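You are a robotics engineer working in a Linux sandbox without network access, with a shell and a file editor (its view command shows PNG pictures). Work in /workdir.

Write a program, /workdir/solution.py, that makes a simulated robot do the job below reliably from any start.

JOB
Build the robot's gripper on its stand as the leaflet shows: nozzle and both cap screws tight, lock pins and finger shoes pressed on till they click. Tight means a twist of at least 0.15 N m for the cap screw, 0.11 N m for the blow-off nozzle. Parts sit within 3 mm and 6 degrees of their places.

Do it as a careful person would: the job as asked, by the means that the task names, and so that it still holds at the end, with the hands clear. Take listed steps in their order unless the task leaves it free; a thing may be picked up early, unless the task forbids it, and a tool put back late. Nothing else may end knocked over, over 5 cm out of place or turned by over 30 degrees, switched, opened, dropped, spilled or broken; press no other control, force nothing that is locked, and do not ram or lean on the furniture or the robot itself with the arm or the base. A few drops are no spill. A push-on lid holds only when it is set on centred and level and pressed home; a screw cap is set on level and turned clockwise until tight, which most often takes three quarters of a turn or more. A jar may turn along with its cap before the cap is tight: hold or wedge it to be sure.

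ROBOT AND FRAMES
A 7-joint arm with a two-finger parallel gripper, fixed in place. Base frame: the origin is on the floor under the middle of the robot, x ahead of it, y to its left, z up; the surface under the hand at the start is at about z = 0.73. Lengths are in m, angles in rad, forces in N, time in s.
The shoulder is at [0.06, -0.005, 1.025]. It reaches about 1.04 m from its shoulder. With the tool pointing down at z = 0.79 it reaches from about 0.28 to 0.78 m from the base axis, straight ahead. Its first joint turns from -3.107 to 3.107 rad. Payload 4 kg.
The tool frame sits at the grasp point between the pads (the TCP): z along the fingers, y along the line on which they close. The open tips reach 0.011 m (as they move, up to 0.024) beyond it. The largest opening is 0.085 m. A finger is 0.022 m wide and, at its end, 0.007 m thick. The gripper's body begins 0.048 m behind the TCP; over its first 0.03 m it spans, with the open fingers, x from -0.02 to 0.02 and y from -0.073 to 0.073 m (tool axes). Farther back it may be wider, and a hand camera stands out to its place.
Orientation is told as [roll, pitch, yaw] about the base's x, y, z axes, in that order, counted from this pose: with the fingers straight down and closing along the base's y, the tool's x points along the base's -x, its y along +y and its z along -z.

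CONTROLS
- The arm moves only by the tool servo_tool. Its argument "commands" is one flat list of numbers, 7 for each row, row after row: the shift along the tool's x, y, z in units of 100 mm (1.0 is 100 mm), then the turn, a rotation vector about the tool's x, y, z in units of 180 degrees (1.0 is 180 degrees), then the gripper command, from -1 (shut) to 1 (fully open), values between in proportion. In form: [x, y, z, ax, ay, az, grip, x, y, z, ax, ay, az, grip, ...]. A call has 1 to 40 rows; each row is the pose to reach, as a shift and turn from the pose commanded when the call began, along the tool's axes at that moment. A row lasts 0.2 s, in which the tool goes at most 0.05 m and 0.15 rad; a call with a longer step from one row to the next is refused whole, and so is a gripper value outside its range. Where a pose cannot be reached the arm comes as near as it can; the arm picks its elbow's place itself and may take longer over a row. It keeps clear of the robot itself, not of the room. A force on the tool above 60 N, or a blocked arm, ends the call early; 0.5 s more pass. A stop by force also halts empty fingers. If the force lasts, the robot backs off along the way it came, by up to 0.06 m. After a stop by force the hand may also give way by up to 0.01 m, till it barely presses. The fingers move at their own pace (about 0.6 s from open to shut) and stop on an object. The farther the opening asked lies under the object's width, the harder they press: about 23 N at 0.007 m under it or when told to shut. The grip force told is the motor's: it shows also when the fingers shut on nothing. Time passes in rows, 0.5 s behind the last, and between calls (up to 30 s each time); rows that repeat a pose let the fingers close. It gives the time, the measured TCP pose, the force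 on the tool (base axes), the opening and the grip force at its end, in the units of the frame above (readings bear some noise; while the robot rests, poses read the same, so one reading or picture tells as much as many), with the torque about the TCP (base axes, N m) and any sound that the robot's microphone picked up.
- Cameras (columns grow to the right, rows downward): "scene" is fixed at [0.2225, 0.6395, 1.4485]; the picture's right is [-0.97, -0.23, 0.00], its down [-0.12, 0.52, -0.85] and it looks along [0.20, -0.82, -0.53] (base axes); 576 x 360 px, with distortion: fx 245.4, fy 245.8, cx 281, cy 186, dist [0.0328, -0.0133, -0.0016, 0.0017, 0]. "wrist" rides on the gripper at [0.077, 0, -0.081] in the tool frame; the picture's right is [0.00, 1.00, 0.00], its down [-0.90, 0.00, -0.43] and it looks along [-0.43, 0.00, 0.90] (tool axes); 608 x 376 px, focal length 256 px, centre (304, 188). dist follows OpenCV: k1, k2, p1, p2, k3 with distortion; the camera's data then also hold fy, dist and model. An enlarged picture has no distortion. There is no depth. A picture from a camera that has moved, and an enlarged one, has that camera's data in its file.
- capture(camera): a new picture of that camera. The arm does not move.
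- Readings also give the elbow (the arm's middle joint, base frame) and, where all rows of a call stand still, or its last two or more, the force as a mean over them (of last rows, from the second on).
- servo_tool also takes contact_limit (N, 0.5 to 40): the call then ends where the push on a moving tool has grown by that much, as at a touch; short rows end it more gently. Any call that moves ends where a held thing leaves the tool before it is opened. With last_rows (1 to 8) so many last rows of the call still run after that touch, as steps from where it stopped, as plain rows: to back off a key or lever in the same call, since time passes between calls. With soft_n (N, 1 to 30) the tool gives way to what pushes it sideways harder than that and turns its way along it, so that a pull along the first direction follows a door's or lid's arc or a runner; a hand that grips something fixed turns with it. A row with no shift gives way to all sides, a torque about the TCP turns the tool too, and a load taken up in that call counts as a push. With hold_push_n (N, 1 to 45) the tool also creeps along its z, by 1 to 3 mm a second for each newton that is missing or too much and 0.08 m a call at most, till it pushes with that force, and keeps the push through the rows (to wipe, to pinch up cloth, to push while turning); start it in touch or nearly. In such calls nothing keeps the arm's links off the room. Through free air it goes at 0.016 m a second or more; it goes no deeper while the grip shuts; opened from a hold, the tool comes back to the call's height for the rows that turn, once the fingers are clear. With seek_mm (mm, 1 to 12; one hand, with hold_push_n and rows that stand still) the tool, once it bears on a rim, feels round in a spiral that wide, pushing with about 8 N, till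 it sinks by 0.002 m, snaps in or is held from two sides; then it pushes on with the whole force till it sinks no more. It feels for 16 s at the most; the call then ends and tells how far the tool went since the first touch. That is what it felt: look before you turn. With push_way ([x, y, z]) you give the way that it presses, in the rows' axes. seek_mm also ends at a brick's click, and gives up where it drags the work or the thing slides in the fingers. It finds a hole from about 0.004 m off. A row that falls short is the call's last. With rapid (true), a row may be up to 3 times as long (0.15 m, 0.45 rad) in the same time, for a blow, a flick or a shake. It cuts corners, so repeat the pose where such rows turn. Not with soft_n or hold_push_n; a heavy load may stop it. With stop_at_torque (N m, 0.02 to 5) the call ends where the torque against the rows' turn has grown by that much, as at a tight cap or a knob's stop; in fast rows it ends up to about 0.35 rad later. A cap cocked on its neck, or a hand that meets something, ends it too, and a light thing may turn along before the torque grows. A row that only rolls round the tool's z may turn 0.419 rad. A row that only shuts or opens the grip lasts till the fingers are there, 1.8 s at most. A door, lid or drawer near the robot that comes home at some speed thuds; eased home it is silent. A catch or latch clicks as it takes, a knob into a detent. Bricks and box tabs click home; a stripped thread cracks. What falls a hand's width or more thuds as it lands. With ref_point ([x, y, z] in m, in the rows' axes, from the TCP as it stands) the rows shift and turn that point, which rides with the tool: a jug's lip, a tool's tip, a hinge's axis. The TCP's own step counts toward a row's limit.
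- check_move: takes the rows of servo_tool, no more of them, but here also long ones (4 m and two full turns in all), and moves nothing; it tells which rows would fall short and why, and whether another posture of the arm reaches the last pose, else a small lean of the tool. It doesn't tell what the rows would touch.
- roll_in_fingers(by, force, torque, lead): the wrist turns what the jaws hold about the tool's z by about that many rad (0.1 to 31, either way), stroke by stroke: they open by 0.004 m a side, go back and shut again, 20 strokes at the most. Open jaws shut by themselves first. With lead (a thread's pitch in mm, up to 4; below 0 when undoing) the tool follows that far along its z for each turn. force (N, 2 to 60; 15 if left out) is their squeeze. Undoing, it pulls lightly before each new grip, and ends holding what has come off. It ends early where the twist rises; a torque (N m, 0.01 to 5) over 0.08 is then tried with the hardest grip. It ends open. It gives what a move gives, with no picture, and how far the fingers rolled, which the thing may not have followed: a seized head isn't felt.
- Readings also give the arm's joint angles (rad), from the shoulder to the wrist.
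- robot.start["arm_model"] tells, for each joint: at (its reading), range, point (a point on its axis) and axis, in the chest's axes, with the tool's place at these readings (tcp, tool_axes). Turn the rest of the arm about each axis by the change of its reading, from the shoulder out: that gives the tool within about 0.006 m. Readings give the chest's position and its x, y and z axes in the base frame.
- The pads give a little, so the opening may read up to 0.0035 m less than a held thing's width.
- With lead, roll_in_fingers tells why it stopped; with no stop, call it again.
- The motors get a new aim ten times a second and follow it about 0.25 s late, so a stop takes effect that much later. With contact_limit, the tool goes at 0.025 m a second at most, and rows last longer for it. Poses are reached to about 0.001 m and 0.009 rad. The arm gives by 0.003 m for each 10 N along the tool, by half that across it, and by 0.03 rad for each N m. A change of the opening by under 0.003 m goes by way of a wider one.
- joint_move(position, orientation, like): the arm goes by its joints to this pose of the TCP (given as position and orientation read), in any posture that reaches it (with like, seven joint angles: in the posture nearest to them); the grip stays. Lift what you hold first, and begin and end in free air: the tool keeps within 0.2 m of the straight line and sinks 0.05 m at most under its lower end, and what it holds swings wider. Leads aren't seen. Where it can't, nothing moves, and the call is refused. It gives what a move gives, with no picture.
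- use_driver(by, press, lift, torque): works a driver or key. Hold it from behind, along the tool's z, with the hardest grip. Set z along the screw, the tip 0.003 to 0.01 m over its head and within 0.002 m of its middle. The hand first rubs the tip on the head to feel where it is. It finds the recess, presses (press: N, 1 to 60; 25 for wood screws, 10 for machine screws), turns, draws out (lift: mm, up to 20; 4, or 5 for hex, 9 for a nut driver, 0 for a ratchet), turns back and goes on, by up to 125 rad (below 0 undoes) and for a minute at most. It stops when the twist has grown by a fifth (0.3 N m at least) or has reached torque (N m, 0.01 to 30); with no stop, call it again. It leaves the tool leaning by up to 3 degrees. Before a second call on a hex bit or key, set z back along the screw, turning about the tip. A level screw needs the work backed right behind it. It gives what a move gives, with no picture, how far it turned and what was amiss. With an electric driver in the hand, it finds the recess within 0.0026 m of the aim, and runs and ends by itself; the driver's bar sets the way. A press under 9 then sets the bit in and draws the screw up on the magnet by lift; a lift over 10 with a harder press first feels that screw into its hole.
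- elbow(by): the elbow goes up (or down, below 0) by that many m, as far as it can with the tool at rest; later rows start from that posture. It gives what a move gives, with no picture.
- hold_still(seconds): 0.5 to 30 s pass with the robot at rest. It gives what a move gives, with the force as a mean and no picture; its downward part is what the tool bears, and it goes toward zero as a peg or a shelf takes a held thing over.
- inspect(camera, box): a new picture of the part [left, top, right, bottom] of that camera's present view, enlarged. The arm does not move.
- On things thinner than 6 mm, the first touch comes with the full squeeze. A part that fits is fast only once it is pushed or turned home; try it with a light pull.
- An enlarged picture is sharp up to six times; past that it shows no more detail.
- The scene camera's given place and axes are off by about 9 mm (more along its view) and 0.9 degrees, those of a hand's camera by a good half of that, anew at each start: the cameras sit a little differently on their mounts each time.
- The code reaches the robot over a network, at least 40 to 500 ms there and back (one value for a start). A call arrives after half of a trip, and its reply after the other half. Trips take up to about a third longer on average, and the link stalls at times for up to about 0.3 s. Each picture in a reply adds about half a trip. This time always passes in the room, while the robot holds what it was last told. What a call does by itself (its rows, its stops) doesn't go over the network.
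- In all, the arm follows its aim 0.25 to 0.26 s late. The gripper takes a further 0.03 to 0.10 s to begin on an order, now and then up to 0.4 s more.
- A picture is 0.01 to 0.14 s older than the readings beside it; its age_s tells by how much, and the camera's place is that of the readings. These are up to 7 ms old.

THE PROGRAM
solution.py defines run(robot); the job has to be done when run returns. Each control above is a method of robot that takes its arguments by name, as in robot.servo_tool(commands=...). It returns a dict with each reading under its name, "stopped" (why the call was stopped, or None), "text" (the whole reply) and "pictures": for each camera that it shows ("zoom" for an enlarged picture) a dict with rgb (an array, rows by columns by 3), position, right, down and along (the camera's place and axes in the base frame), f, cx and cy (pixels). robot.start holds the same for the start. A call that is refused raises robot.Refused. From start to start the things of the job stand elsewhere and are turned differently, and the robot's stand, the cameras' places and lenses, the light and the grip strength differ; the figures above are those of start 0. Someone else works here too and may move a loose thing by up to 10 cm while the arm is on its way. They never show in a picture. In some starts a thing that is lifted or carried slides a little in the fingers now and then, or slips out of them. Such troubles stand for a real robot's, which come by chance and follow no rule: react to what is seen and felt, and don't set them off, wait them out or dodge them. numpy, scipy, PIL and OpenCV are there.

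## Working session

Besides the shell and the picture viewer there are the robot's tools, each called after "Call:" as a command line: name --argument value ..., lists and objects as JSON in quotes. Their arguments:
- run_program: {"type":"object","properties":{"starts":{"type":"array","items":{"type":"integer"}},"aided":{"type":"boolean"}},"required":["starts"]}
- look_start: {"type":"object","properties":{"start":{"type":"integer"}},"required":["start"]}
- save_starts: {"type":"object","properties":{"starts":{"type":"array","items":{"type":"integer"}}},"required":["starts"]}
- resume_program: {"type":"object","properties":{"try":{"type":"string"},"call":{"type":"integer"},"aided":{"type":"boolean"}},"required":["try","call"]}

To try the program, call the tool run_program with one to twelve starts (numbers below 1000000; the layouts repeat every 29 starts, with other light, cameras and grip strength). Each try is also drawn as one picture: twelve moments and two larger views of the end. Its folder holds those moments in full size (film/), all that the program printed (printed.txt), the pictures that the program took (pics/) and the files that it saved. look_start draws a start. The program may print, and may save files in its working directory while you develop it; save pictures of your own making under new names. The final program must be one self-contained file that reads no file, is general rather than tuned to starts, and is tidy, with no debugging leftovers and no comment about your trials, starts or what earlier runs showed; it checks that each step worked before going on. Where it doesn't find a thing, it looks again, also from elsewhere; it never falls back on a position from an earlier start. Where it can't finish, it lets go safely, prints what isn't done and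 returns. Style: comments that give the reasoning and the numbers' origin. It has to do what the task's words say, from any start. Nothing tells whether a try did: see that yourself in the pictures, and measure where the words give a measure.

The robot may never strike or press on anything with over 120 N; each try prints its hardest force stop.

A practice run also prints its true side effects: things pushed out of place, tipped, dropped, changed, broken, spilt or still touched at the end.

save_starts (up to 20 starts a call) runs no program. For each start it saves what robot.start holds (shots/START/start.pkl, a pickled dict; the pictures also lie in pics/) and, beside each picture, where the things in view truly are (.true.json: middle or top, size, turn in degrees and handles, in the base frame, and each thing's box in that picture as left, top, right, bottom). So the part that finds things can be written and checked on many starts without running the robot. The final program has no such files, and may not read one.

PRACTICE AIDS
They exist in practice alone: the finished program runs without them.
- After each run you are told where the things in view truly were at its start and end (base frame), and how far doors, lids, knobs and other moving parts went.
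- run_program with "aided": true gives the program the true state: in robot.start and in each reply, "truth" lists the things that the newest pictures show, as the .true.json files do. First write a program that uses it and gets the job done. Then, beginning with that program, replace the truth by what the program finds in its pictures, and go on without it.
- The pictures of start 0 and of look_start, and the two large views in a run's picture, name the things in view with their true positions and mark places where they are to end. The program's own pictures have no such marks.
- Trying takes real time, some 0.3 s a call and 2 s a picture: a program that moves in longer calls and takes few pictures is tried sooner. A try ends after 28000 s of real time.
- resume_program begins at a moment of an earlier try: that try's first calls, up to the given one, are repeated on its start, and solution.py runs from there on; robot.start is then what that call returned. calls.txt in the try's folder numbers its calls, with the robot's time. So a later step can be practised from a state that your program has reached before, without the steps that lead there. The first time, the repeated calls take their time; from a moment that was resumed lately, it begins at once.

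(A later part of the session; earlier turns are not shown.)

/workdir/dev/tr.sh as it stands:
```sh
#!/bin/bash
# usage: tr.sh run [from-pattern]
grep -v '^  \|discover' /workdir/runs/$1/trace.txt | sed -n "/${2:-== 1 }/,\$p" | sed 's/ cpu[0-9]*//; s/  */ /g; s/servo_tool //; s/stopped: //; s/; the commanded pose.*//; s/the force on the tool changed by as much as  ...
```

```bash
cd /workdir; sed -i "s/s\/stopped in row\/row\/'/s\/stopped in row\/row\/; s\/{.by.: 60[^}]*} \/\/; s\/{.contact_limit.: \\\\([0-9]*\\\\)}\/cl\\\\1\/; s\/{.hold_push_n.: 10, .seek_mm.: 4}\/seek\/'/" dev/tr.sh; dev/tr.sh 020_start3 'tightening the screws' 210| grep -v 'plan 0/0.*]$\|pick True'
```

```text
[232 487s] == 8 tightening the screws
[236 494s] measure hex key [230. 133. 65.] b0.71 err [-0.1 -1.1 -0.6] dyaw 0.0 tilt 0/0
[236 494s] measure hex key [230. 133. 86.] b0.34 err [ 0.3 -0.7 19.7] dyaw -3.2 tilt 0/0
[236 494s] plan 15/15 w72 o84/84 c0.1/0.1 at[ -0. -12.]>0/0 w18 o30/30 c0.1/0.0 at[ 0. -12.]
[247 515s] hold [-1.9 -0.5 1.2] 0.4deg err [-0.9 -1.5 -2. ] dyaw -0.1 tilt 1/1
[252 525s] . cl7 | row 18: touch
[253 527s] press 10 False z 14.5 F [-1.4 -0.2 9.9]
[253 527s] lowered [0.9 0.5 4.5] F [-1.4 -0.2 9.9]
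[259 536s] measure hex key [-218. -58. 79.] b0.67 err [ 0.3 -1.2 -0.2] dyaw 0.3 tilt 0/0
[259 536s] measure hex key [-218. -58. 79.] b0.67 err [ 0.3 -1.2 -0.2] dyaw 0.3 tilt 0/0
[269 553s] hold [-1.2 0.3 0.6] 0.4deg err [-1.7 -0.6 -1. ] dyaw -0.1 tilt 1/1
[271 618s] . use_driver | turned: 0.0 | the bit has found no recess 
[273 686s] . use_driver | turned: 0.0 | the bit has found no recess 
[275 753s] . use_driver | turned: 0.0 | the bit has found no recess 
[277 809s] . use_driver | turned: 4.73 
[280 884s] . use_driver | turned: 4.904 
[282 956s] . use_driver | turned: 4.73 
[284 1025s] . use_driver | turned: 0.0 | the bit has found no recess 
[288 1072s] . use_driver | turned: 0.07 | the twist has grown 
[293 1083s] hold [0. 0. 0.] 0.0deg err [-0.8 -0.7 -1.1] dyaw -0.2 tilt 0/0
[297 1157s] . use_driver | turned: 5.096 
[298 1160s] . cl5 | out of reach, approached as far as the arm can: row 7 (row 7: joint 6, 7 at its end (1 is at the shoulder); short by 0.001 m and 0.14 rad) 
[299 1161s] . cl5 | out of reach, approached as far as the arm can: row 1 (row 1: joint 6, 7 at its end (1 is at the shoulder); short by 0.002 m and 0.14 rad) 
[300 1162s] . cl5 | out of reach, approached as far as the arm can: row 1 (row 1: joint 6, 7 at its end (1 is at the shoulder); short by 0.002 m and 0.14 rad) 
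[301 1210s] . use_driver | turned: 6.126 
[302 1212s] . cl5 | out of reach, approached as far as the arm can: row 7 (row 7: joint 6, 7 at its end (1 is at the shoulder); short by 0.001 m and 0.175 rad) 
[303 1213s] . cl5 | out of reach, approached as far as the arm can: row 1 (row 1: joint 6, 7 at its end (1 is at the shoulder); short by 0.002 m and 0.14 rad) 
[304 1214s] . cl5 | out of reach, approached as far as the arm can: row 1 (row 1: joint 6, 7 at its end (1 is at the shoulder); short by 0.001 m and 0.14 rad) 
[305 1282s] . use_driver | turned: 9.669 
[306 1285s] . cl5 | out of reach, approached as far as the arm can: row 6 (row 6: joint 6, 7 at its end (1 is at the shoulder); short by 0.002 m and 0.07 rad) 
[307 1286s] . cl5 | out of reach, approached as far as the arm can: row 1 (row 1: joint 6, 7 at its end (1 is at the shoulder); short by 0.001 m and 0.14 rad) 
[308 1287s] . cl5 | out of reach, approached as far as the arm can: row 1 (row 1: joint 6, 7 at its end (1 is at the shoulder); short by 0.002 m and 0.14 rad) 
[309 1350s] . use_driver | turned: 0.0 | the bit has found no recess 
[311 1417s] . use_driver | turned: 0.0 | the bit has found no recess 
[313 1484s] . use_driver | turned: 0.0 | the bit has found no recess 
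[317 1554s] . use_driver | turned: 0.0 | the bit has found no recess 
[319 1621s] . use_driver | turned: 0.0 | the bit has found no recess 
[319 1621s] !! TROUBLE <run_path>.Trouble: the screw did not come tight (the bit has found no recess)
[324 1633s] hold [0. 0. 0.] 0.0deg err [-1.7 -1.4 -1.6] dyaw -0.0 tilt 0/0
[328 1641s] . cl7 | row 16: touch
[329 1644s] press 10 False z 15.3 F [-3.1 0.3 11. ]
[329 1644s] lowered [ 0.4 -0.6 5.3] F [-3.1 0.3 11. ]
[331 1648s] == 8 tightening the screws
[335 1653s] measure hex key [-174. -58. 80.] b0.75 err [ 0.3 -0.8 0.6] dyaw -0.0 tilt 0/0
[335 1653s] measure hex key [-174. -58. 80.] b0.74 err [ 0.3 -0.8 0.6] dyaw -0.0 tilt 0/0
[346 1670s] hold [-1.3 0.1 0.8] 0.2deg err [-0.8 -0.9 -0.6] dyaw -0.0 tilt 0/0
[349 1692s] . use_driver | turned: 0.07 | the twist has grown 
[352 1699s] hold [0. 0. 0.] 0.0deg err [-0.6 -1.1 -0.4] dyaw 0.2 tilt 0/0
[356 1766s] . use_driver | turned: 0.0 | the bit has found no recess 
[360 1836s] . use_driver | turned: 0.0 | the bit has found no recess 
[362 1904s] . use_driver | turned: 0.0 | the bit has found no recess 
[364 1970s] . use_driver | turned: 0.0 | the bit has found no recess 
[366 2038s] . use_driver | turned: 0.0 | the bit has found no recess 
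[367 2040s] . cl5 | row 4: touch
[368 2050s] . use_driver | turned: 0.0 | the twist has grown 
[369 2052s] == 9 putting the key back
[373 2061s] hold [0. 0. 0.] 0.0deg err [-0.8 -1. -0.2] dyaw -0.4 tilt 0/1
[377 2069s] . cl7 | row 15: touch
[378 2071s] press 10 False z 16.6 F [-3.8 -1.2 10.3]
[378 2071s] lowered [-0.7 0.5 6.5] F [-3.8 -1.2 10.3]
[384 2080s] measure hex key [-175. -58. 80.] b0.74 err [ 0.3 -1.4 0.8] dyaw 0.1 tilt 0/0
[384 2080s] measure hex key [-175. -58. 80.] b0.74 err [ 0.3 -1.4 0.8] dyaw 0.1 tilt 0/0
[384 2080s] plan 15/15 w72 o84/84 c0.4/0.1 at[ -0. -12.]
[397 2106s] hold [-1.6 -0.8 -0.5] 1.6deg err [-0.6 -1.5 1.4] dyaw 0.1 tilt 1/1
[401 2112s] . cl7 | row 8: touch
[402 2118s] . seek | went: [-0.0023, -0.0011, -0.0301] | row 2: it sank and bears again, or is held from two sides
[402 2118s] press 10 False z 4.7 F [-0.8 0.7 0.9]
[402 2118s] lowered [ 0.7 -0.9 0.6] F [-0.8 0.7 0.9]
[408 2127s] measure hex key [230. 134. 65.] b0.68 err [ 0.5 -1.1 -1.1] dyaw -0.3 tilt 0/0
[408 2127s] measure hex key [229. 134. 85.] b0.35 err [ 0.9 -0.5 19. ] dyaw -3.4 tilt 0/0
[412 2134s] measure gripper body [ -0. -12. 80.] b0.73 err [ 0.8 -0.8 -0.6] dyaw -0.5 tilt 0/0
[418 2144s] measure cap screw [-66. 1. 57.] b0.97 err [-0.5 -1.1 -0.1] tilt 0/0
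[424 2154s] measure cap screw [66. -2. 57.] b0.99 err [-0.4 -1. -0.2] tilt 0/0
[424 2154s] == 10 mounting the nozzle
[428 2161s] measure nozzle [-174. 38. 58.] b0.93 err [ 0. -0.8 0. ] tilt 0/0
[438 2179s] hold [0. 0. 0.] 0.0deg err [-0.3 -0.5 -0.3] tilt 0/0
[441 2184s] . cl7 | row 9: touch
[441 2184s] lowered [-1.1 -0.5 1.3] F [ 0.1 -0.3 -0.3]
[447 2193s] measure nozzle [98. -3. 91.] b0.61 err [ 0.2 -1.1 0.1] tilt 0/0
[447 2193s] == 11 tightening the nozzle
[454 2264s] . roll_in_fingers {'by': 31, 'force': 15, 'torque': 0.16, 'lead': 1.5} | fingers rolled: 16.057 | strokes: 6 
[455 2315s] . roll_in_fingers {'by': 31, 'force': 15, 'torque': 0.16, 'lead': 1.5} | fingers rolled: 8.587 | strokes: 5 | the twist at the wrist rose to the torque asked for 
[461 2326s] measure nozzle [98. -3. 85.] b0.59 err [-0. -0.9 -0.4] tilt 0/0
[461 2326s] == 12 mounting the left sensor
[467 2339s] measure jaw sensor [-291. 99. 22.] b0.93 err [-0. -1.1 1.4] tilt 0/0
[477 2358s] hold [0. 0. 0.] 0.0deg err [ 0.1 -1.3 -0.2] tilt 0/0
[481 2366s] lowered [-0.1 -0.3 -0.3] F [-0.7 2.6 4.2]
[487 2375s] measure jaw sensor [-24. -33. 87.] b0.93 err [-0.1 -0.5 1.8] tilt 0/0
[487 2375s] == 13 mounting the right sensor
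[491 2382s] measure jaw sensor [ -32. -147. 22.] b0.76 err [ 0. -0.8 1. ] tilt 0/0
[501 2398s] hold [0. 0. 0.] 0.0deg err [ 0.7 -0.8 -0.2] tilt 0/1
[506 2408s] lowered [ 0.2 0.1 -0.1] F [ 0.5 -0.3 6.2]
[512 2417s] measure jaw sensor [ 23. -34. 87.] b0.90 err [-0.4 -1.3 1.9] tilt 0/0
[512 2417s] == 14 mounting the left finger
[516 2424s] measure finger [ 464. -101. 29.] b0.81 err [ 0.1 -0.9 0.7] dyaw 0.3 tilt 0/0
[526 2445s] hold [0. 0. 0.] 0.0deg err [-0.1 -0.9 0.5] dyaw -0.2 tilt 0/0
[531 2453s] lowered [-0. 0.2 -0.2] F [-1.9 -2.8 2.3]
[537 2463s] measure finger [-33. 0. 128.] b0.65 err [ 0.3 -0.9 -0.2] dyaw 0.2 tilt 0/0
[537 2463s] == 15 mounting the right finger
[541 2471s] measure finger [368. -31. 28.] b0.81 err [ 0.4 -0.8 0.1] dyaw -0.1 tilt 0/0
[552 2493s] hold [0. 0. 0.] 0.0deg err [ 0. -1.2 0. ] dyaw -0.3 tilt 0/0
[557 2501s] . cl7 | row 9: touch
[558 2518s] . seek | went: [0.0004, 0.0017, -0.0001] 
[558 2518s] press 10 False z 100.2 F [ 2.2 -1.5 5.6]
[558 2518s] lowered [2.2 0.9 0.2] F [ 2.2 -1.5 5.6]
[564 2529s] measure finger [ 32. 1. 128.] b0.62 err [-0.4 -0.4 0.5] dyaw -0.0 tilt 0/0
[564 2529s] == 16 mounting the left pin
[568 2537s] measure lock pin [-131. 86. 17.] b0.86 err [-0.7 -1.2 0.2] tilt 0/0
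[578 2555s] hold [0. 0. 0.] 0.0deg err [-0.1 -1. 0.4] tilt 0/0
[581 2560s] . cl7 | row 8: touch
[582 2565s] . seek | went: [0.0, -0.0001, -0.0125] | row 2: it sank and bears again, or is held from two sides
[582 2565s] press 10 False z 98.1 F [-0.3 0.1 0.1]
[583 2567s] press 10 False z 97.7 F [-3.9 -0.8 9.9]
[583 2567s] lowered [-1.1 0.2 3.7] F [-3.9 -0.8 9.9]
[584 2570s] . {'hold_push_n': 25} | heard: snap 
[584 2570s] press 25 False z 89.9 F [-9.4 0.2 26. ]
[590 2581s] measure lock pin [-42. -0. 110.] b0.96 err [-0. -1. -0.6] tilt 0/0
[590 2581s] == 17 mounting the right pin
[594 2587s] measure lock pin [-154. 135. 35.] b0.60 err [ 0.4 -0.7 17.9] tilt 178/0
[594 2587s] measure lock pin [-154. 136. 24.] b0.19 err [ 0.7 -0.6 7. ] tilt 169/0
[594 2587s] measure lock pin [-154. 135. 18.] b0.96 err [ 0.4 -0.6 0.5] tilt 0/0
[605 2611s] hold [0. 0. 0.] 0.0deg err [ 0.1 -1.2 -0.3] tilt 0/1
[610 2621s] . cl7 | row 16: touch
[611 2623s] press 10 False z 97.6 F [-5.3 -1.6 9.2]
[611 2623s] lowered [-0.1 -0.3 3.6] F [-5.3 -1.6 9.2]
[612 2626s] . {'hold_push_n': 25} | heard: snap 
[612 2626s] press 25 False z 89.1 F [-10.4 0.2 23.7]
[618 2636s] measure lock pin [ 42. 1. 111.] b0.94 err [-0. -0.8 -0.2] tilt 0/1
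[618 2636s] == 18 mounting the left shoe
[624 2647s] measure finger shoe [-204. -14. 38.] b0.92 err [ 0.2 -0.7 0.9] dyaw 0.4 tilt 0/0
[636 2670s] hold [0. 0. 0.] 0.0deg err [-0.7 -1.9 -0.2] dyaw 0.2 tilt 0/0
[639 2677s] . cl7 | heard: snap | row 14: touch
[639 2677s] lowered [-0.4 -0.4 0.2] F [-0.4 -1. 0.1]
[640 2679s] press 25 False z 144.1 F [-8.4 -0.2 24.8]
[646 2690s] measure finger shoe [-20. -0. 154.] b0.86 err [-0. -0.7 0.4] dyaw -0.5 tilt 0/0
[646 2690s] == 19 mounting the right shoe
[652 2702s] measure finger shoe [-253. -60. 38.] b0.93 err [ 0. -1. 0.5] dyaw -0.2 tilt 0/0
[664 2725s] hold [0. 0. 0.] 0.0deg err [-0.5 -1.2 0.2] dyaw -0.0 tilt 0/0
[668 2732s] . cl7 | row 8: touch
[669 2739s] . seek | went: [-0.0025, 0.0022, -0.0117] | heard: snap | row 2: it sank and bears again, or is held from two sides
[669 2739s] press 10 False z 143.9 F [ 1.2 -1. 1.3]
[669 2739s] lowered [-0.3 -0.2 -0.1] F [ 1.2 -1. 1.3]
[670 2742s] press 25 False z 143.9 F [-6.2 1. 25.2]
[676 2752s] measure finger shoe [ 20. 1. 154.] b0.94 err [ 0.6 -0.8 -0.4] dyaw 0.3 tilt 0/0
[677 2755s] end
```

```bash
cd /workdir; dev/tr.sh 020_start0 'mounting the right screw' 170| head -32; echo; dev/tr.sh 020_start6 'tightening the screws' 170| head -16; echo;  dev/tr.sh 020_start21 'tightening the screws' 150| head -40
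```

```text
[237 488s] == 7 mounting the right screw
[241 496s] measure cap screw [-330. 100. 5.] b0.60 err [ 1.4 0.1 -0.2] tilt 81/79
[241 496s] measure cap screw [-330. 100. 5.] b0.61 err [ 1.4 0.1 -0.2] tilt 81/79
[241 496s] plan 9/72 w13 o19/25 c1.4/3.2 at[ 4. -4.]>0/0 w13 o25/25 c0.0/0.2 at[-4. -4.]
[250 518s] pick True width 12.8
[255 532s] hold [-0.5 0.4 3.3] 3.3deg err [ 1.2 -1.6 -2.4] tilt 3/1
[259 538s] lowered [ 0.4 -1.2 -3.5] F [ 0.1 -2. 0. ]
[267 556s] measure cap screw [-218. -57. 27.] b0.49 err [ 1.5 0.2 -3.4] tilt 0/0
[267 556s] measure cap screw [-218. -57. 26.] b0.48 err [ 1.5 0.2 -3.9] tilt 0/0
[267 556s] measure cap screw [-218. -57. 26.] b0.47 err [ 1.5 0.2 -4. ] tilt 0/0
[267 556s] plan 0/0 w13 o25/25 c0.0/0.2 at[-4. -4.]
[274 572s] pick True width 12.9
[278 582s] hold [0. 0. 0.] 0.0deg err [ 0.5 -0.3 -4. ] tilt 1/3
[281 587s] lowered [-0.5 -0.6 -1. ] F [-1.5 -1.1 3.3]
[287 597s] measure cap screw [66. -1. 63.] b0.93 err [ 1.4 -0.1 -0.5] tilt 0/0
[287 597s] == 8 tightening the screws
[291 603s] measure hex key [230. 133. 66.] b0.76 err [ 1. 0. -0.2] dyaw -0.0 tilt 0/0
[291 603s] measure hex key [232. 132. 96.] b0.09 err [-0.3 -2.1 30.3] dyaw -2.3 tilt 0/0
[291 603s] plan 8/8 w72 o84/84 c0.1/0.1 at[ 0. -12.]>0/0 w18 o30/30 c0.1/0.0 at[ 0. -12.]
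[298 616s] pick True width 72.1
[299 619s] . {} | heard: thud | row 12: the held thing left the tool
[299 619s] !! TROUBLE <run_path>.Trouble: the hex key has left the fingers
[301 623s] == 8 tightening the screws
[305 628s] measure hex key [-80. 53. 69.] b0.00 err [ 38.3 -19.7 60.5] dyaw 29.5 tilt 0/90
[305 628s] measure hex key [-83. 53. 75.] b0.00 err [ 38.4 -16.8 65.7] dyaw 27.2 tilt 0/90
[351 692s] !! TROUBLE <run_path>.Trouble: the hex key is not to be seen
[353 699s] == 8 tightening the screws
[361 712s] measure hex key [-80. 54. 73.] b0.00 err [ 38.5 -19.7 64.2] dyaw 30.8 tilt 0/90
[407 776s] !! TROUBLE <run_path>.Trouble: the hex key is not to be seen
[409 782s] == 8 tightening the screws
[415 792s] measure hex key [-81. 54. 74.] b0.00 err [ 38.9 -18.4 64.8] dyaw 28.7 tilt 0/90
[415 792s] measure hex key [-81. 54. 65.] b0.00 err [ 38.7 -19.3 56.2] dyaw 28.7 tilt 0/90

[282 595s] == 8 tightening the screws
[286 602s] measure hex key [230. 133. 64.] b0.70 err [-1.3 1. -1.5] dyaw -0.1 tilt 0/0
[286 602s] measure hex key [230. 132. 87.] b0.31 err [-1.8 0.2 20.6] dyaw -1.0 tilt 0/0
[286 602s] plan 8/8 w72 o84/84 c0.0/0.1 at[ 0. -12.]>0/0 w18 o30/30 c0.1/0.0 at[ 0. -12.]
[294 617s] pick True width 71.7
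[296 622s] hold [3.6 0.1 2.3] 3.4deg err [-0.9 -0. -2.8] dyaw -0.1 tilt 3/0
[300 630s] . cl7 | row 12: touch
[301 647s] . seek | went: [-0.0023, 0.0029, -0.0046] 
[301 647s] press 10 False z 20.1 F [ 0.3 -0.6 7.2]
[302 649s] press 10 False z 19.7 F [-0.2 -0.1 8.4]
[302 649s] lowered [-0.9 4.1 9.6] F [-0.2 -0.1 8.4]
[308 658s] measure hex key [-217. -58. 90.] b0.00 err [-13.6 10.4 52.8] dyaw -3.9 tilt 0/90
[357 732s] !! TROUBLE <run_path>.Trouble: the hex key is not to be seen
[359 742s] == 8 tightening the screws
[365 752s] measure hex key [-217. -59. 91.] b0.00 err [-13.8 11.1 53.5] dyaw -2.6 tilt 0/90
[413 825s] !! TROUBLE <run_path>.Trouble: the hex key is not to be seen

[348 727s] == 8 tightening the screws
[352 733s] measure hex key [230. 133. 66.] b0.64 err [-0.4 -0.3 -0. ] dyaw -0.1 tilt 0/0
[352 733s] measure hex key [230. 133. 95.] b0.01 err [-0.7 -0.8 29.2] dyaw 3.7 tilt 0/0
[352 733s] plan 15/15 w72 o84/84 c0.2/0.1 at[ -0. -12.]>0/0 w18 o30/30 c0.1/0.0 at[ 0. -12.]
[360 748s] pick True width 72.3
[362 754s] hold [-2.9 0.2 1.2] 0.7deg err [-2.2 -2.6 -2.3] dyaw -0.2 tilt 1/0
[366 761s] . cl7 | row 9: touch
[367 768s] . seek | went: [-0.0034, -0.0029, -0.0111] | row 2: it sank and bears again, or is held from two sides
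[367 768s] press 10 False z 15.0 F [-0.5 0. 0.2]
[368 770s] press 10 False z 15.1 F [-2.1 0.1 8.8]
[368 770s] lowered [-0.5 -1.5 4.9] F [-2.1 0.1 8.8]
[374 780s] measure hex key [-219. -55. 79.] b0.59 err [ 0.6 1.2 -0.1] dyaw 0.3 tilt 0/2
[374 780s] measure hex key [-219. -55. 79.] b0.59 err [ 0.6 1.2 -0.2] dyaw 0.3 tilt 0/2
[374 780s] measure hex key [-219. -55. 79.] b0.59 err [ 0.5 1.2 -0.2] dyaw 0.3 tilt 0/2
[374 780s] plan 0/0 w18 o30/30 c0.1/0.0 at[ 0. -12.]
[381 795s] pick True width 18.1
[383 798s] hold [0. 0. 0.] 0.0deg err [-0.9 -0.7 -0.3] dyaw 0.1 tilt 0/1
[386 870s] . use_driver | turned: 3.683 | the bit has found no recess 
[388 934s] . use_driver | turned: 10.367 
[391 1006s] . use_driver | turned: 5.428 
[392 1009s] . cl5 | out of reach, approached as far as the arm can: row 6 (row 6: joint 6, 7 at its end (1 is at the shoulder); short by 0.001 m and 0
[393 1010s] . cl5 | out of reach, approached as far as the arm can: row 1 (row 1: joint 6, 7 at its end (1 is at the shoulder); short by 0.001 m and 0
[394 1011s] . cl5 | out of reach, approached as far as the arm can: row 1 (row 1: joint 6, 7 at its end (1 is at the shoulder); short by 0.001 m and 0
[395 1056s] . use_driver | turned: 2.112 | the bit has found no recess 
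[397 1124s] . use_driver | turned: 0.0 | the bit has found no recess 
[399 1141s] . use_driver | turned: 0.087 | the twist has grown 
[404 1151s] hold [0. 0. 0.] 0.0deg err [-0.7 0. 0.2] dyaw 0.1 tilt 0/1
[406 1216s] . use_driver | turned: 0.0 | the bit has found no recess 
[408 1284s] . use_driver | turned: 2.286 | the bit has found no recess 
[412 1318s] . use_driver | turned: 0.0 | the bit has found no recess 
[413 1320s] . cl5 | row 1: touch
[414 1350s] . use_driver | turned: 3.316 | the bit has found no recess 
[418 1417s] . use_driver | turned: 6.475 
[419 1421s] . cl5 | row 18: touch
[420 1489s] . use_driver | turned: 5.253 
[421 1492s] . cl5 | row 11: touch
[422 1555s] . use_driver | turned: 0.0 | the bit has found no recess 
[423 1557s] . cl5 | row 6: touch
[424 1568s] . use_driver | turned: 2.025 | the twist has grown 
[425 1570s] == 9 putting the key back
```

```bash
cd /workdir; ls; wc -l src/*
```

```text
dev
pics
runs
shots
solution.py
src
start0
    9 src/0_head.py
   62 src/a_geometry.py
  142 src/b_arm.py
  251 src/c_shapes.py
  400 src/d_vision.py
  293 src/e_plan.py
  375 src/f_hand.py
  158 src/g_job.py
 1690 total
```

```bash
cd /workdir; cat src/0_head.py src/a_geometry.py src/b_arm.py
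```

```text
"""Builds the gripper on its stand as the leaflet shows."""
import functools
import itertools

import cv2
import numpy as np
from scipy.sparse.csgraph import dijkstra
from scipy.spatial.transform import Rotation

# ---------------------------------------------------------------- geometry
# All lengths are in mm and all poses are 4 x 4 matrices; only Arm and View speak in metres.

PI = np.pi
UP = np.array([0.0, 0.0, 1.0])


def unit(v):
    return v / np.maximum(np.linalg.norm(v, axis=-1, keepdims=True), 1e-9)


def shift(x=0.0, y=0.0, z=0.0):
    T = np.eye(4)
    T[:3, 3] = x, y, z
    return T


def turn(x=0.0, y=0.0, z=0.0):
    """The pose turned by the rotation vector (x, y, z)."""
    T = np.eye(4)
    T[:3, :3] = cv2.Rodrigues(np.array([x, y, z], float))[0]
    return T


def frame(x, z, origin):
    """The pose with this z axis and with its x axis as near to x as can be."""
    T = shift(*origin)
    T[:3, 2] = unit(np.asarray(z, float))
    T[:3, 1] = unit(np.cross(T[:3, 2], x))
    T[:3, 0] = np.cross(T[:3, 1], T[:3, 2])
    return T


def inv(T):
    U = np.eye(4)
    U[:3, :3] = T[:3, :3].T
    U[:3, 3] = -U[:3, :3] @ T[:3, 3]
    return U


def carry(T, points):
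    return np.asarray(points, float) @ T[:3, :3].T + T[:3, 3]


def rotation_vector(T):
    return Rotation.from_matrix(T[:3, :3]).as_rotvec()


def angle_between(a, b):
    return float(np.arccos(np.clip(unit(a) @ unit(b), -1, 1)))


def gap(A, B):
    """Distance and angle from one pose to another."""
    D = inv(A) @ B
    return float(np.linalg.norm(D[:3, 3])), float(np.arccos(np.clip((np.trace(D[:3, :3]) - 1) / 2, -1, 1)))


def heading(T):
    return np.arctan2(T[1, 0], T[0, 0])


# ---------------------------------------------------------------- the arm

SHOULDER = np.array([60.0, 0.0, 1025.0])
UPPER_ARM, FOREARM, WRIST_TO_TCP = 421.0, 314.0, 310.0      # between the axes of arm_model
FINGERS_DOWN = np.diag([-1.0, 1.0, -1.0])                   # the tool at orientation [0, 0, 0]
WIDEST = 85.0
BENCH = 730.0


class Trouble(Exception):
    """A step did not work; the text says what was seen or felt."""


def joints_for(T):
    """Joint angles for tool poses with the elbow straight up; NaN where there are none.

    The limits are narrower than the joints' own, so that the arm is never stretched,
    never has a straight wrist and has room left for corrections.
    """
    w = T[..., :3, 3] - WRIST_TO_TCP * T[..., :3, 2] - SHOULDER
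    outward = (w[..., :2] * unit(T[..., :2, 3] - SHOULDER[:2])).sum(-1)
    q1 = np.arctan2(w[..., 1], w[..., 0])
    q4 = np.arccos(np.clip(((w * w).sum(-1) - UPPER_ARM ** 2 - FOREARM ** 2) / (2 * UPPER_ARM * FOREARM), -1, 1))
    q2 = (np.arctan2(np.hypot(w[..., 0], w[..., 1]), w[..., 2])
          - np.arctan2(FOREARM * np.sin(q4), UPPER_ARM + FOREARM * np.cos(q4)))
    c1, s1, c, s = np.cos(q1), np.sin(q1), np.cos(q2 + q4), np.sin(q2 + q4)
    forearm = np.moveaxis(np.array([[c * c1, c * s1, -s], [-s1, c1, 0 * s], [s * c1, s * s1, c]]), (0, 1), (-2, -1))
    M = forearm @ T[..., :3, :3]
    q5, q6 = -np.arctan2(M[..., 1, 2], M[..., 0, 2]), np.arccos(np.clip(M[..., 2, 2], -1, 1))
    q7 = np.arctan2(M[..., 2, 1], M[..., 2, 0])
    within = (outward > 240) & (0.3 < q4) & (q4 < 2.35) & (abs(q5) < 2) & (0.25 < q6) & (q6 < 1.9) & (abs(q7) < 2.75)
    return np.where(within[..., None], np.stack([q1, q2, 0 * q1, q4, q5, q6, q7], -1), np.nan)


def strain(T):
    """How awkward tool poses are for the arm; infinite where they are out of reach."""
    _, q2, _, q4, _, q6, q7 = np.moveaxis(joints_for(T), -1, 0)
    near_limits = np.maximum(0.1 - q2, 0) + np.maximum(0.6 - q4, 0) + np.maximum(0.55 - q6, 0)
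    return np.nan_to_num(2 * near_limits + 0.1 * q7 ** 2, nan=np.inf)


def pose_for(q):
    T = shift(*SHOULDER) @ turn(z=q[0]) @ turn(y=q[1]) @ shift(z=UPPER_ARM) @ turn(y=q[3])
    T = T @ shift(z=FOREARM) @ turn(z=-q[4]) @ turn(y=q[5]) @ turn(z=PI - q[6])
    return T @ shift(z=WRIST_TO_TCP)


def straight(A, B, step=45.0):
    """Poses on the straight line from A (left out) to B, each within a row's limits."""
    D = inv(A) @ B
    v = rotation_vector(D)
    n = max(1, int(np.ceil(max(np.linalg.norm(D[:3, 3]) / step, np.linalg.norm(v) / 0.14))))
    return [A @ shift(*D[:3, 3] * k / n) @ turn(*v * k / n) for k in range(1, n + 1)]


def swing(A, B):
    """Poses from A (left out) to B with all joints turning evenly, so none meets a limit."""
    a, b = joints_for(A), joints_for(B)
    if np.isnan(a + b).any():
        return straight(A, B)
    distance, angle = gap(A, B)
    n = max(0, int(distance / 48) - 1, int(angle / 0.145) - 1)
    while True:
        share = np.cumsum([0.5] + [1.0] * n + [0.6, 0.25, 0.05])     # an abrupt stop makes the arm sway
        poses = [pose_for(a + (b - a) * s / share[-1]) for s in share]
        steps = np.array([gap(P, Q) for P, Q in zip([A] + poses, poses)])
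        excess = (steps / (48.0, 0.145)).max()
        if excess <= 1:
            return poses
        n = max(n + 1, int(n * excess))


class Arm:
    """The robot's controls in mm and poses. `pose` is measured, `aim` is commanded."""

    def __init__(self, robot):
        self.robot, self.bias = robot, np.zeros(3)
        self.read(robot.start)
        self.aim = self.pose
        self.opening = WIDEST

    def read(self, reply):
        self.pose = shift(*np.array(reply["position"]) * 1000 + self.bias)
        self.pose[:3, :3] = Rotation.from_euler("xyz", reply["orientation"]).as_matrix() @ FINGERS_DOWN
        self.joints = np.array(reply["joint angles"])
        self.width = reply["gripper_width"] * 1000
        self.force = np.array(reply["contact_force"])
        self.stopped = reply["stopped"]
        self.text = reply["text"]

    def rebase(self, offset):
        """Shifts the frame in which the poses are told."""
        self.bias, self.pose, self.aim = self.bias + offset, shift(*offset) @ self.pose, shift(*offset) @ self.aim

    def control(self, name, **arguments):
        """Runs a control that moves the tool in a way of its own."""
        self.read(getattr(self.robot, name)(**arguments))
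        self.aim = self.pose

    def follow(self, poses, opening=None, **options):
        """Goes through the poses; tells whether it came to the last one without a stop."""
        self.opening = self.opening if opening is None else float(np.clip(opening, 0, WIDEST))
        grip = 2 * self.opening / WIDEST - 1
        for first in range(0, len(poses), 40):
            chunk, back = poses[first:first + 40], inv(self.aim)
            rows = [[*(back @ T)[:3, 3] / 100, *rotation_vector(back @ T) / PI, grip] for T in chunk]
            self.read(self.robot.servo_tool(commands=[float(x) for x in np.ravel(rows)], **options))
            distance, angle = gap(self.pose, chunk[-1])
            if self.stopped or distance > 4 or angle > 0.04:
                self.aim = self.pose
                return False
            self.aim = chunk[-1]
        return True

    def move(self, T, opening=None, step=45.0, rest=0, **options):
        return self.follow(straight(self.aim, T, step) + [T] * rest, opening, **options)

    def settle(self, T, **options):
        """Goes to T and corrects what the readings show to be off; aims are rounded to 1 mm."""
        for _ in range(3):
            if not self.move(T, rest=2, **options) and self.stopped:
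                return False
            distance, angle = gap(self.pose, T)
            if distance < 1.0 and angle < 0.009:
                return True
            self.aim = self.pose
        return distance < 2.5 and angle < 0.02

    def press(self, way, force, rows, **options):
        """Pushes this way with a force for so many rows; tells whether something clicked."""
        self.follow([self.aim] * rows, hold_push_n=force, push_way=(way @ self.aim[:3, :3]).tolist(), **options)
        self.aim = self.pose
        return any("click" in line for line in self.text.splitlines() if not line.startswith("stopped"))

    def unfold(self, T):
        """Goes to T by the joints, into the posture that joints_for describes."""
        angles = Rotation.from_matrix(T[:3, :3] @ FINGERS_DOWN).as_euler("xyz")
        self.control("joint_move", position=((T[:3, 3] - self.bias) / 1000).tolist(),
                     orientation=angles.tolist(), like=joints_for(T).tolist())
        self.aim = T
```

```bash
cd /workdir; cat src/g_job.py
```

```text
# ---------------------------------------------------------------- the job

# The leaflet's steps: a name, the part, what it sits on, its pose on that, and how far it slides in.
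SIDES = {"left": -1, "right": 1}
STEPS = ([("plate", PLATE, "stand", shift(z=40), 10)]
         + [(f"{side} dowel", DOWEL, "plate", shift(38 * s, -11, 4), 10) for side, s in SIDES.items()]
         + [("body", BODY, "plate", shift(z=14), 16)]
         + [(f"{side} screw", SCREW, "body", shift(66 * s, 0, -3), 11) for side, s in SIDES.items()]
         + [("nozzle", NOZZLE, "plate", shift(97.5, 0, 9), 5)]
         + [(f"{side} sensor", SENSOR, "body", shift(24 * s, -33, 10), 16) for side, s in SIDES.items()]
         + [(f"{side} finger", FINGER, "body", turn(z=PI * (s < 0)) @ shift(33, 0, 46), 7) for side, s in SIDES.items()]
         + [(f"{side} pin", PIN, f"{side} finger", shift(9, 0, -6), 18) for side in SIDES]
         + [(f"{side} shoe", SHOE, f"{side} finger", shift(-13, 0, 44), 12) for side in SIDES])


class Job(Hands):
    def __init__(self, robot):
        super().__init__(robot)
        self.parts = {}         # by the names of the steps

    def work(self):
        """The steps in their order, as (what, action)."""
        steps = [("finding the things", self.explore), ("clearing the stand", self.clear)]
        for name, *step in STEPS:
            steps.append((f"mounting the {name}", functools.partial(self.mount, name, *step)))
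            if name == "right screw":
                steps += [("tightening the screws", self.tighten_screws), ("putting the key back", self.put_back)]
            if name == "nozzle":
                steps.append(("tightening the nozzle", self.tighten_nozzle))
        return steps

    def build(self):
        steps = self.work()
        for index, (what, action) in enumerate(steps):
            for _ in range(4):
                try:
                    action()
                    break
                except (Trouble, self.robot.Refused) as trouble:
                    print(f"Trouble with {what}: {trouble}.")
                    self.free_hand()
            else:
                print("Not done: " + ", ".join(what for what, _ in steps[index:]) + ".")
                break
        self.arm.move(shift(z=40) @ self.arm.aim, contact_limit=10)

    def clear(self):
        """Parks the parts that lie on the plate, or where the gripper will hem them in."""
        built = {"stand": self.stand}
        for name, shape, base, pose, _ in STEPS:
            built[name] = Thing(shape, built[base].pose @ pose)
        gripper = list(built.values())[1:]
        for part in sorted((t for t in self.loose if t.shape is not PLATE), key=lambda t: -t.pose[2, 3]):
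            lifted = [Thing(PLATE, shift(z=z) @ t.pose) for t in self.loose if t.shape is PLATE for z in (8, 22)]
            column = [Thing(part.shape, shift(z=z) @ part.pose) for z in (15, 40, 65)]
            if (clearance(Thing(part.shape, shift(z=4) @ part.pose), lifted, 1) < 0.5
                    or min(clearance(t, gripper, 12) for t in column) < 11):
                station, grip = self.fetch(part)
                self.lower(station, grip)
                self.release(station, grip)

    def next_part(self, shape):
        parts = [t for t in self.loose if t.shape is shape] or [self.find(shape)]
        part = max(parts, key=lambda t: t.belief + t.upright)
        self.loose = [t for t in self.loose if t is not part]
        return part

    def check(self, part, pose):
        """Looks whether a part sits at a pose, and notes how it has used its play."""
        self.measure(part, self.close_views(part))
        offset = carry(pose, part.shape.middle) - part.middle
        angle = angle_between(part.pose[:3, 2], UP) if part.shape.spins else gap(part.pose, pose)[1]
        # The job allows 3 mm and 6 degrees; the rest is left for the error of the look.
        if part.belief < 0.3 or np.linalg.norm(offset * (1, 1, 0.8)) > 2.5 or angle > 0.09:
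            raise Trouble(f"the {part.shape.name} is not seen at its place")
        part.pose = frame(part.pose[:3, 0], UP, (*part.pose[:2, 3], pose[2, 3]))

    def mount(self, name, shape, base, pose, depth):
        base = self.parts.get(base, self.stand)
        if name not in self.parts:
            self.parts[name] = self.next_part(shape)
        elif base is not self.stand:
            self.check(base, base.pose)
        part, pose = self.parts[name], base.pose @ pose
        station, grip = self.fetch(part, lambda things: Station(shape, pose, depth, things, usual_grips(shape).straight))
        self.lower(station, grip)
        if shape in (PIN, SHOE):
            self.arm.press(-UP, 25, 10)
        self.release(station, grip)
        part.pose = station.choice(grip)[0]
        self.check(part, part.pose)

    def tighten_screws(self):
        grips = usual_grips(KEY)
        screws = [self.parts[f"{side} screw"] for side in SIDES]

        def over(screw, things):
            return Station(KEY, frame((1, 0, 0), UP, carry(screw.pose, (0, 0, 31))), 0, things,
                           grips.centred & (grips.width == 18), spins=12)

        _, grip = self.fetch(self.key, functools.partial(over, screws[0]))
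        for screw in screws:
            station = over(screw, self.things)
            if not station.suits(grip):
                raise Trouble("the key does not get to the screw")
            self.drive(screw, station.choice(grip)[0])

    def drive(self, screw, pose):
        arm = self.arm
        self.go(shift(z=20) @ pose @ inv(self.held.pose))
        self.check_hold()
        for _ in range(8):
            arm.settle(pose @ inv(self.held.pose), contact_limit=5)
            # 0.25 N m leaves a margin over the 0.15 asked for.
            arm.control("use_driver", by=60, press=10, lift=5, torque=0.25)
            self.feel()
            if "twist" in (arm.stopped or ""):
                break
            pose = shift(z=-2) @ pose
        else:
            raise Trouble(f"the screw did not come tight ({arm.stopped})")
        screw.pose[2, 3] = self.parts["body"].pose[2, 3] - 10
        arm.move(shift(z=20) @ arm.aim, step=4)

    def put_back(self):
        station, grip = self.held and Station(KEY, self.key_home, 30, self.things, grips=self.held.grips), 0
        if not (station and station.suits(grip)):
            if self.held:
                self.set_down()
            station, grip = self.fetch(self.key, lambda things: Station(KEY, self.key_home, 30, things))
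        self.lower(station, grip)
        self.release(station, grip)
        self.key.pose = self.key_home
        if not self.examine(self.key) or gap(self.key.pose, self.key_home)[0] > 8:
            raise Trouble("the key is not seen in its holder")
        for name in ("body", "left screw", "right screw"):
            self.check(self.parts[name], self.parts[name].pose)

    def tighten_nozzle(self):
        nozzle = self.parts["nozzle"]
        station = Station(NOZZLE, nozzle.pose, 0, self.others(nozzle), usual_grips(NOZZLE).centred)
        grip = (station.cost.min(0) + station.grips.cost).argmin()
        if not station.suits(grip) or self.reach(nozzle, station, grip) is None:
            raise Trouble("the fingers do not get round the nozzle")
        # 0.16 N m leaves a margin over the 0.11 asked for; the thread's pitch is 1.5 mm.
        for _ in range(4):
            self.arm.control("roll_in_fingers", by=31, force=15, torque=0.16, lead=1.5)
            if "rose to the torque" in (self.arm.stopped or ""):
                break
        else:
            raise Trouble(f"the nozzle did not come tight ({self.arm.stopped})")
        self.let_go(station.choice(grip)[2])
        nozzle.pose[2, 3] = self.parts["plate"].pose[2, 3] + 3
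        self.check(nozzle, nozzle.pose)


def run(robot):
    Job(robot).build()
```

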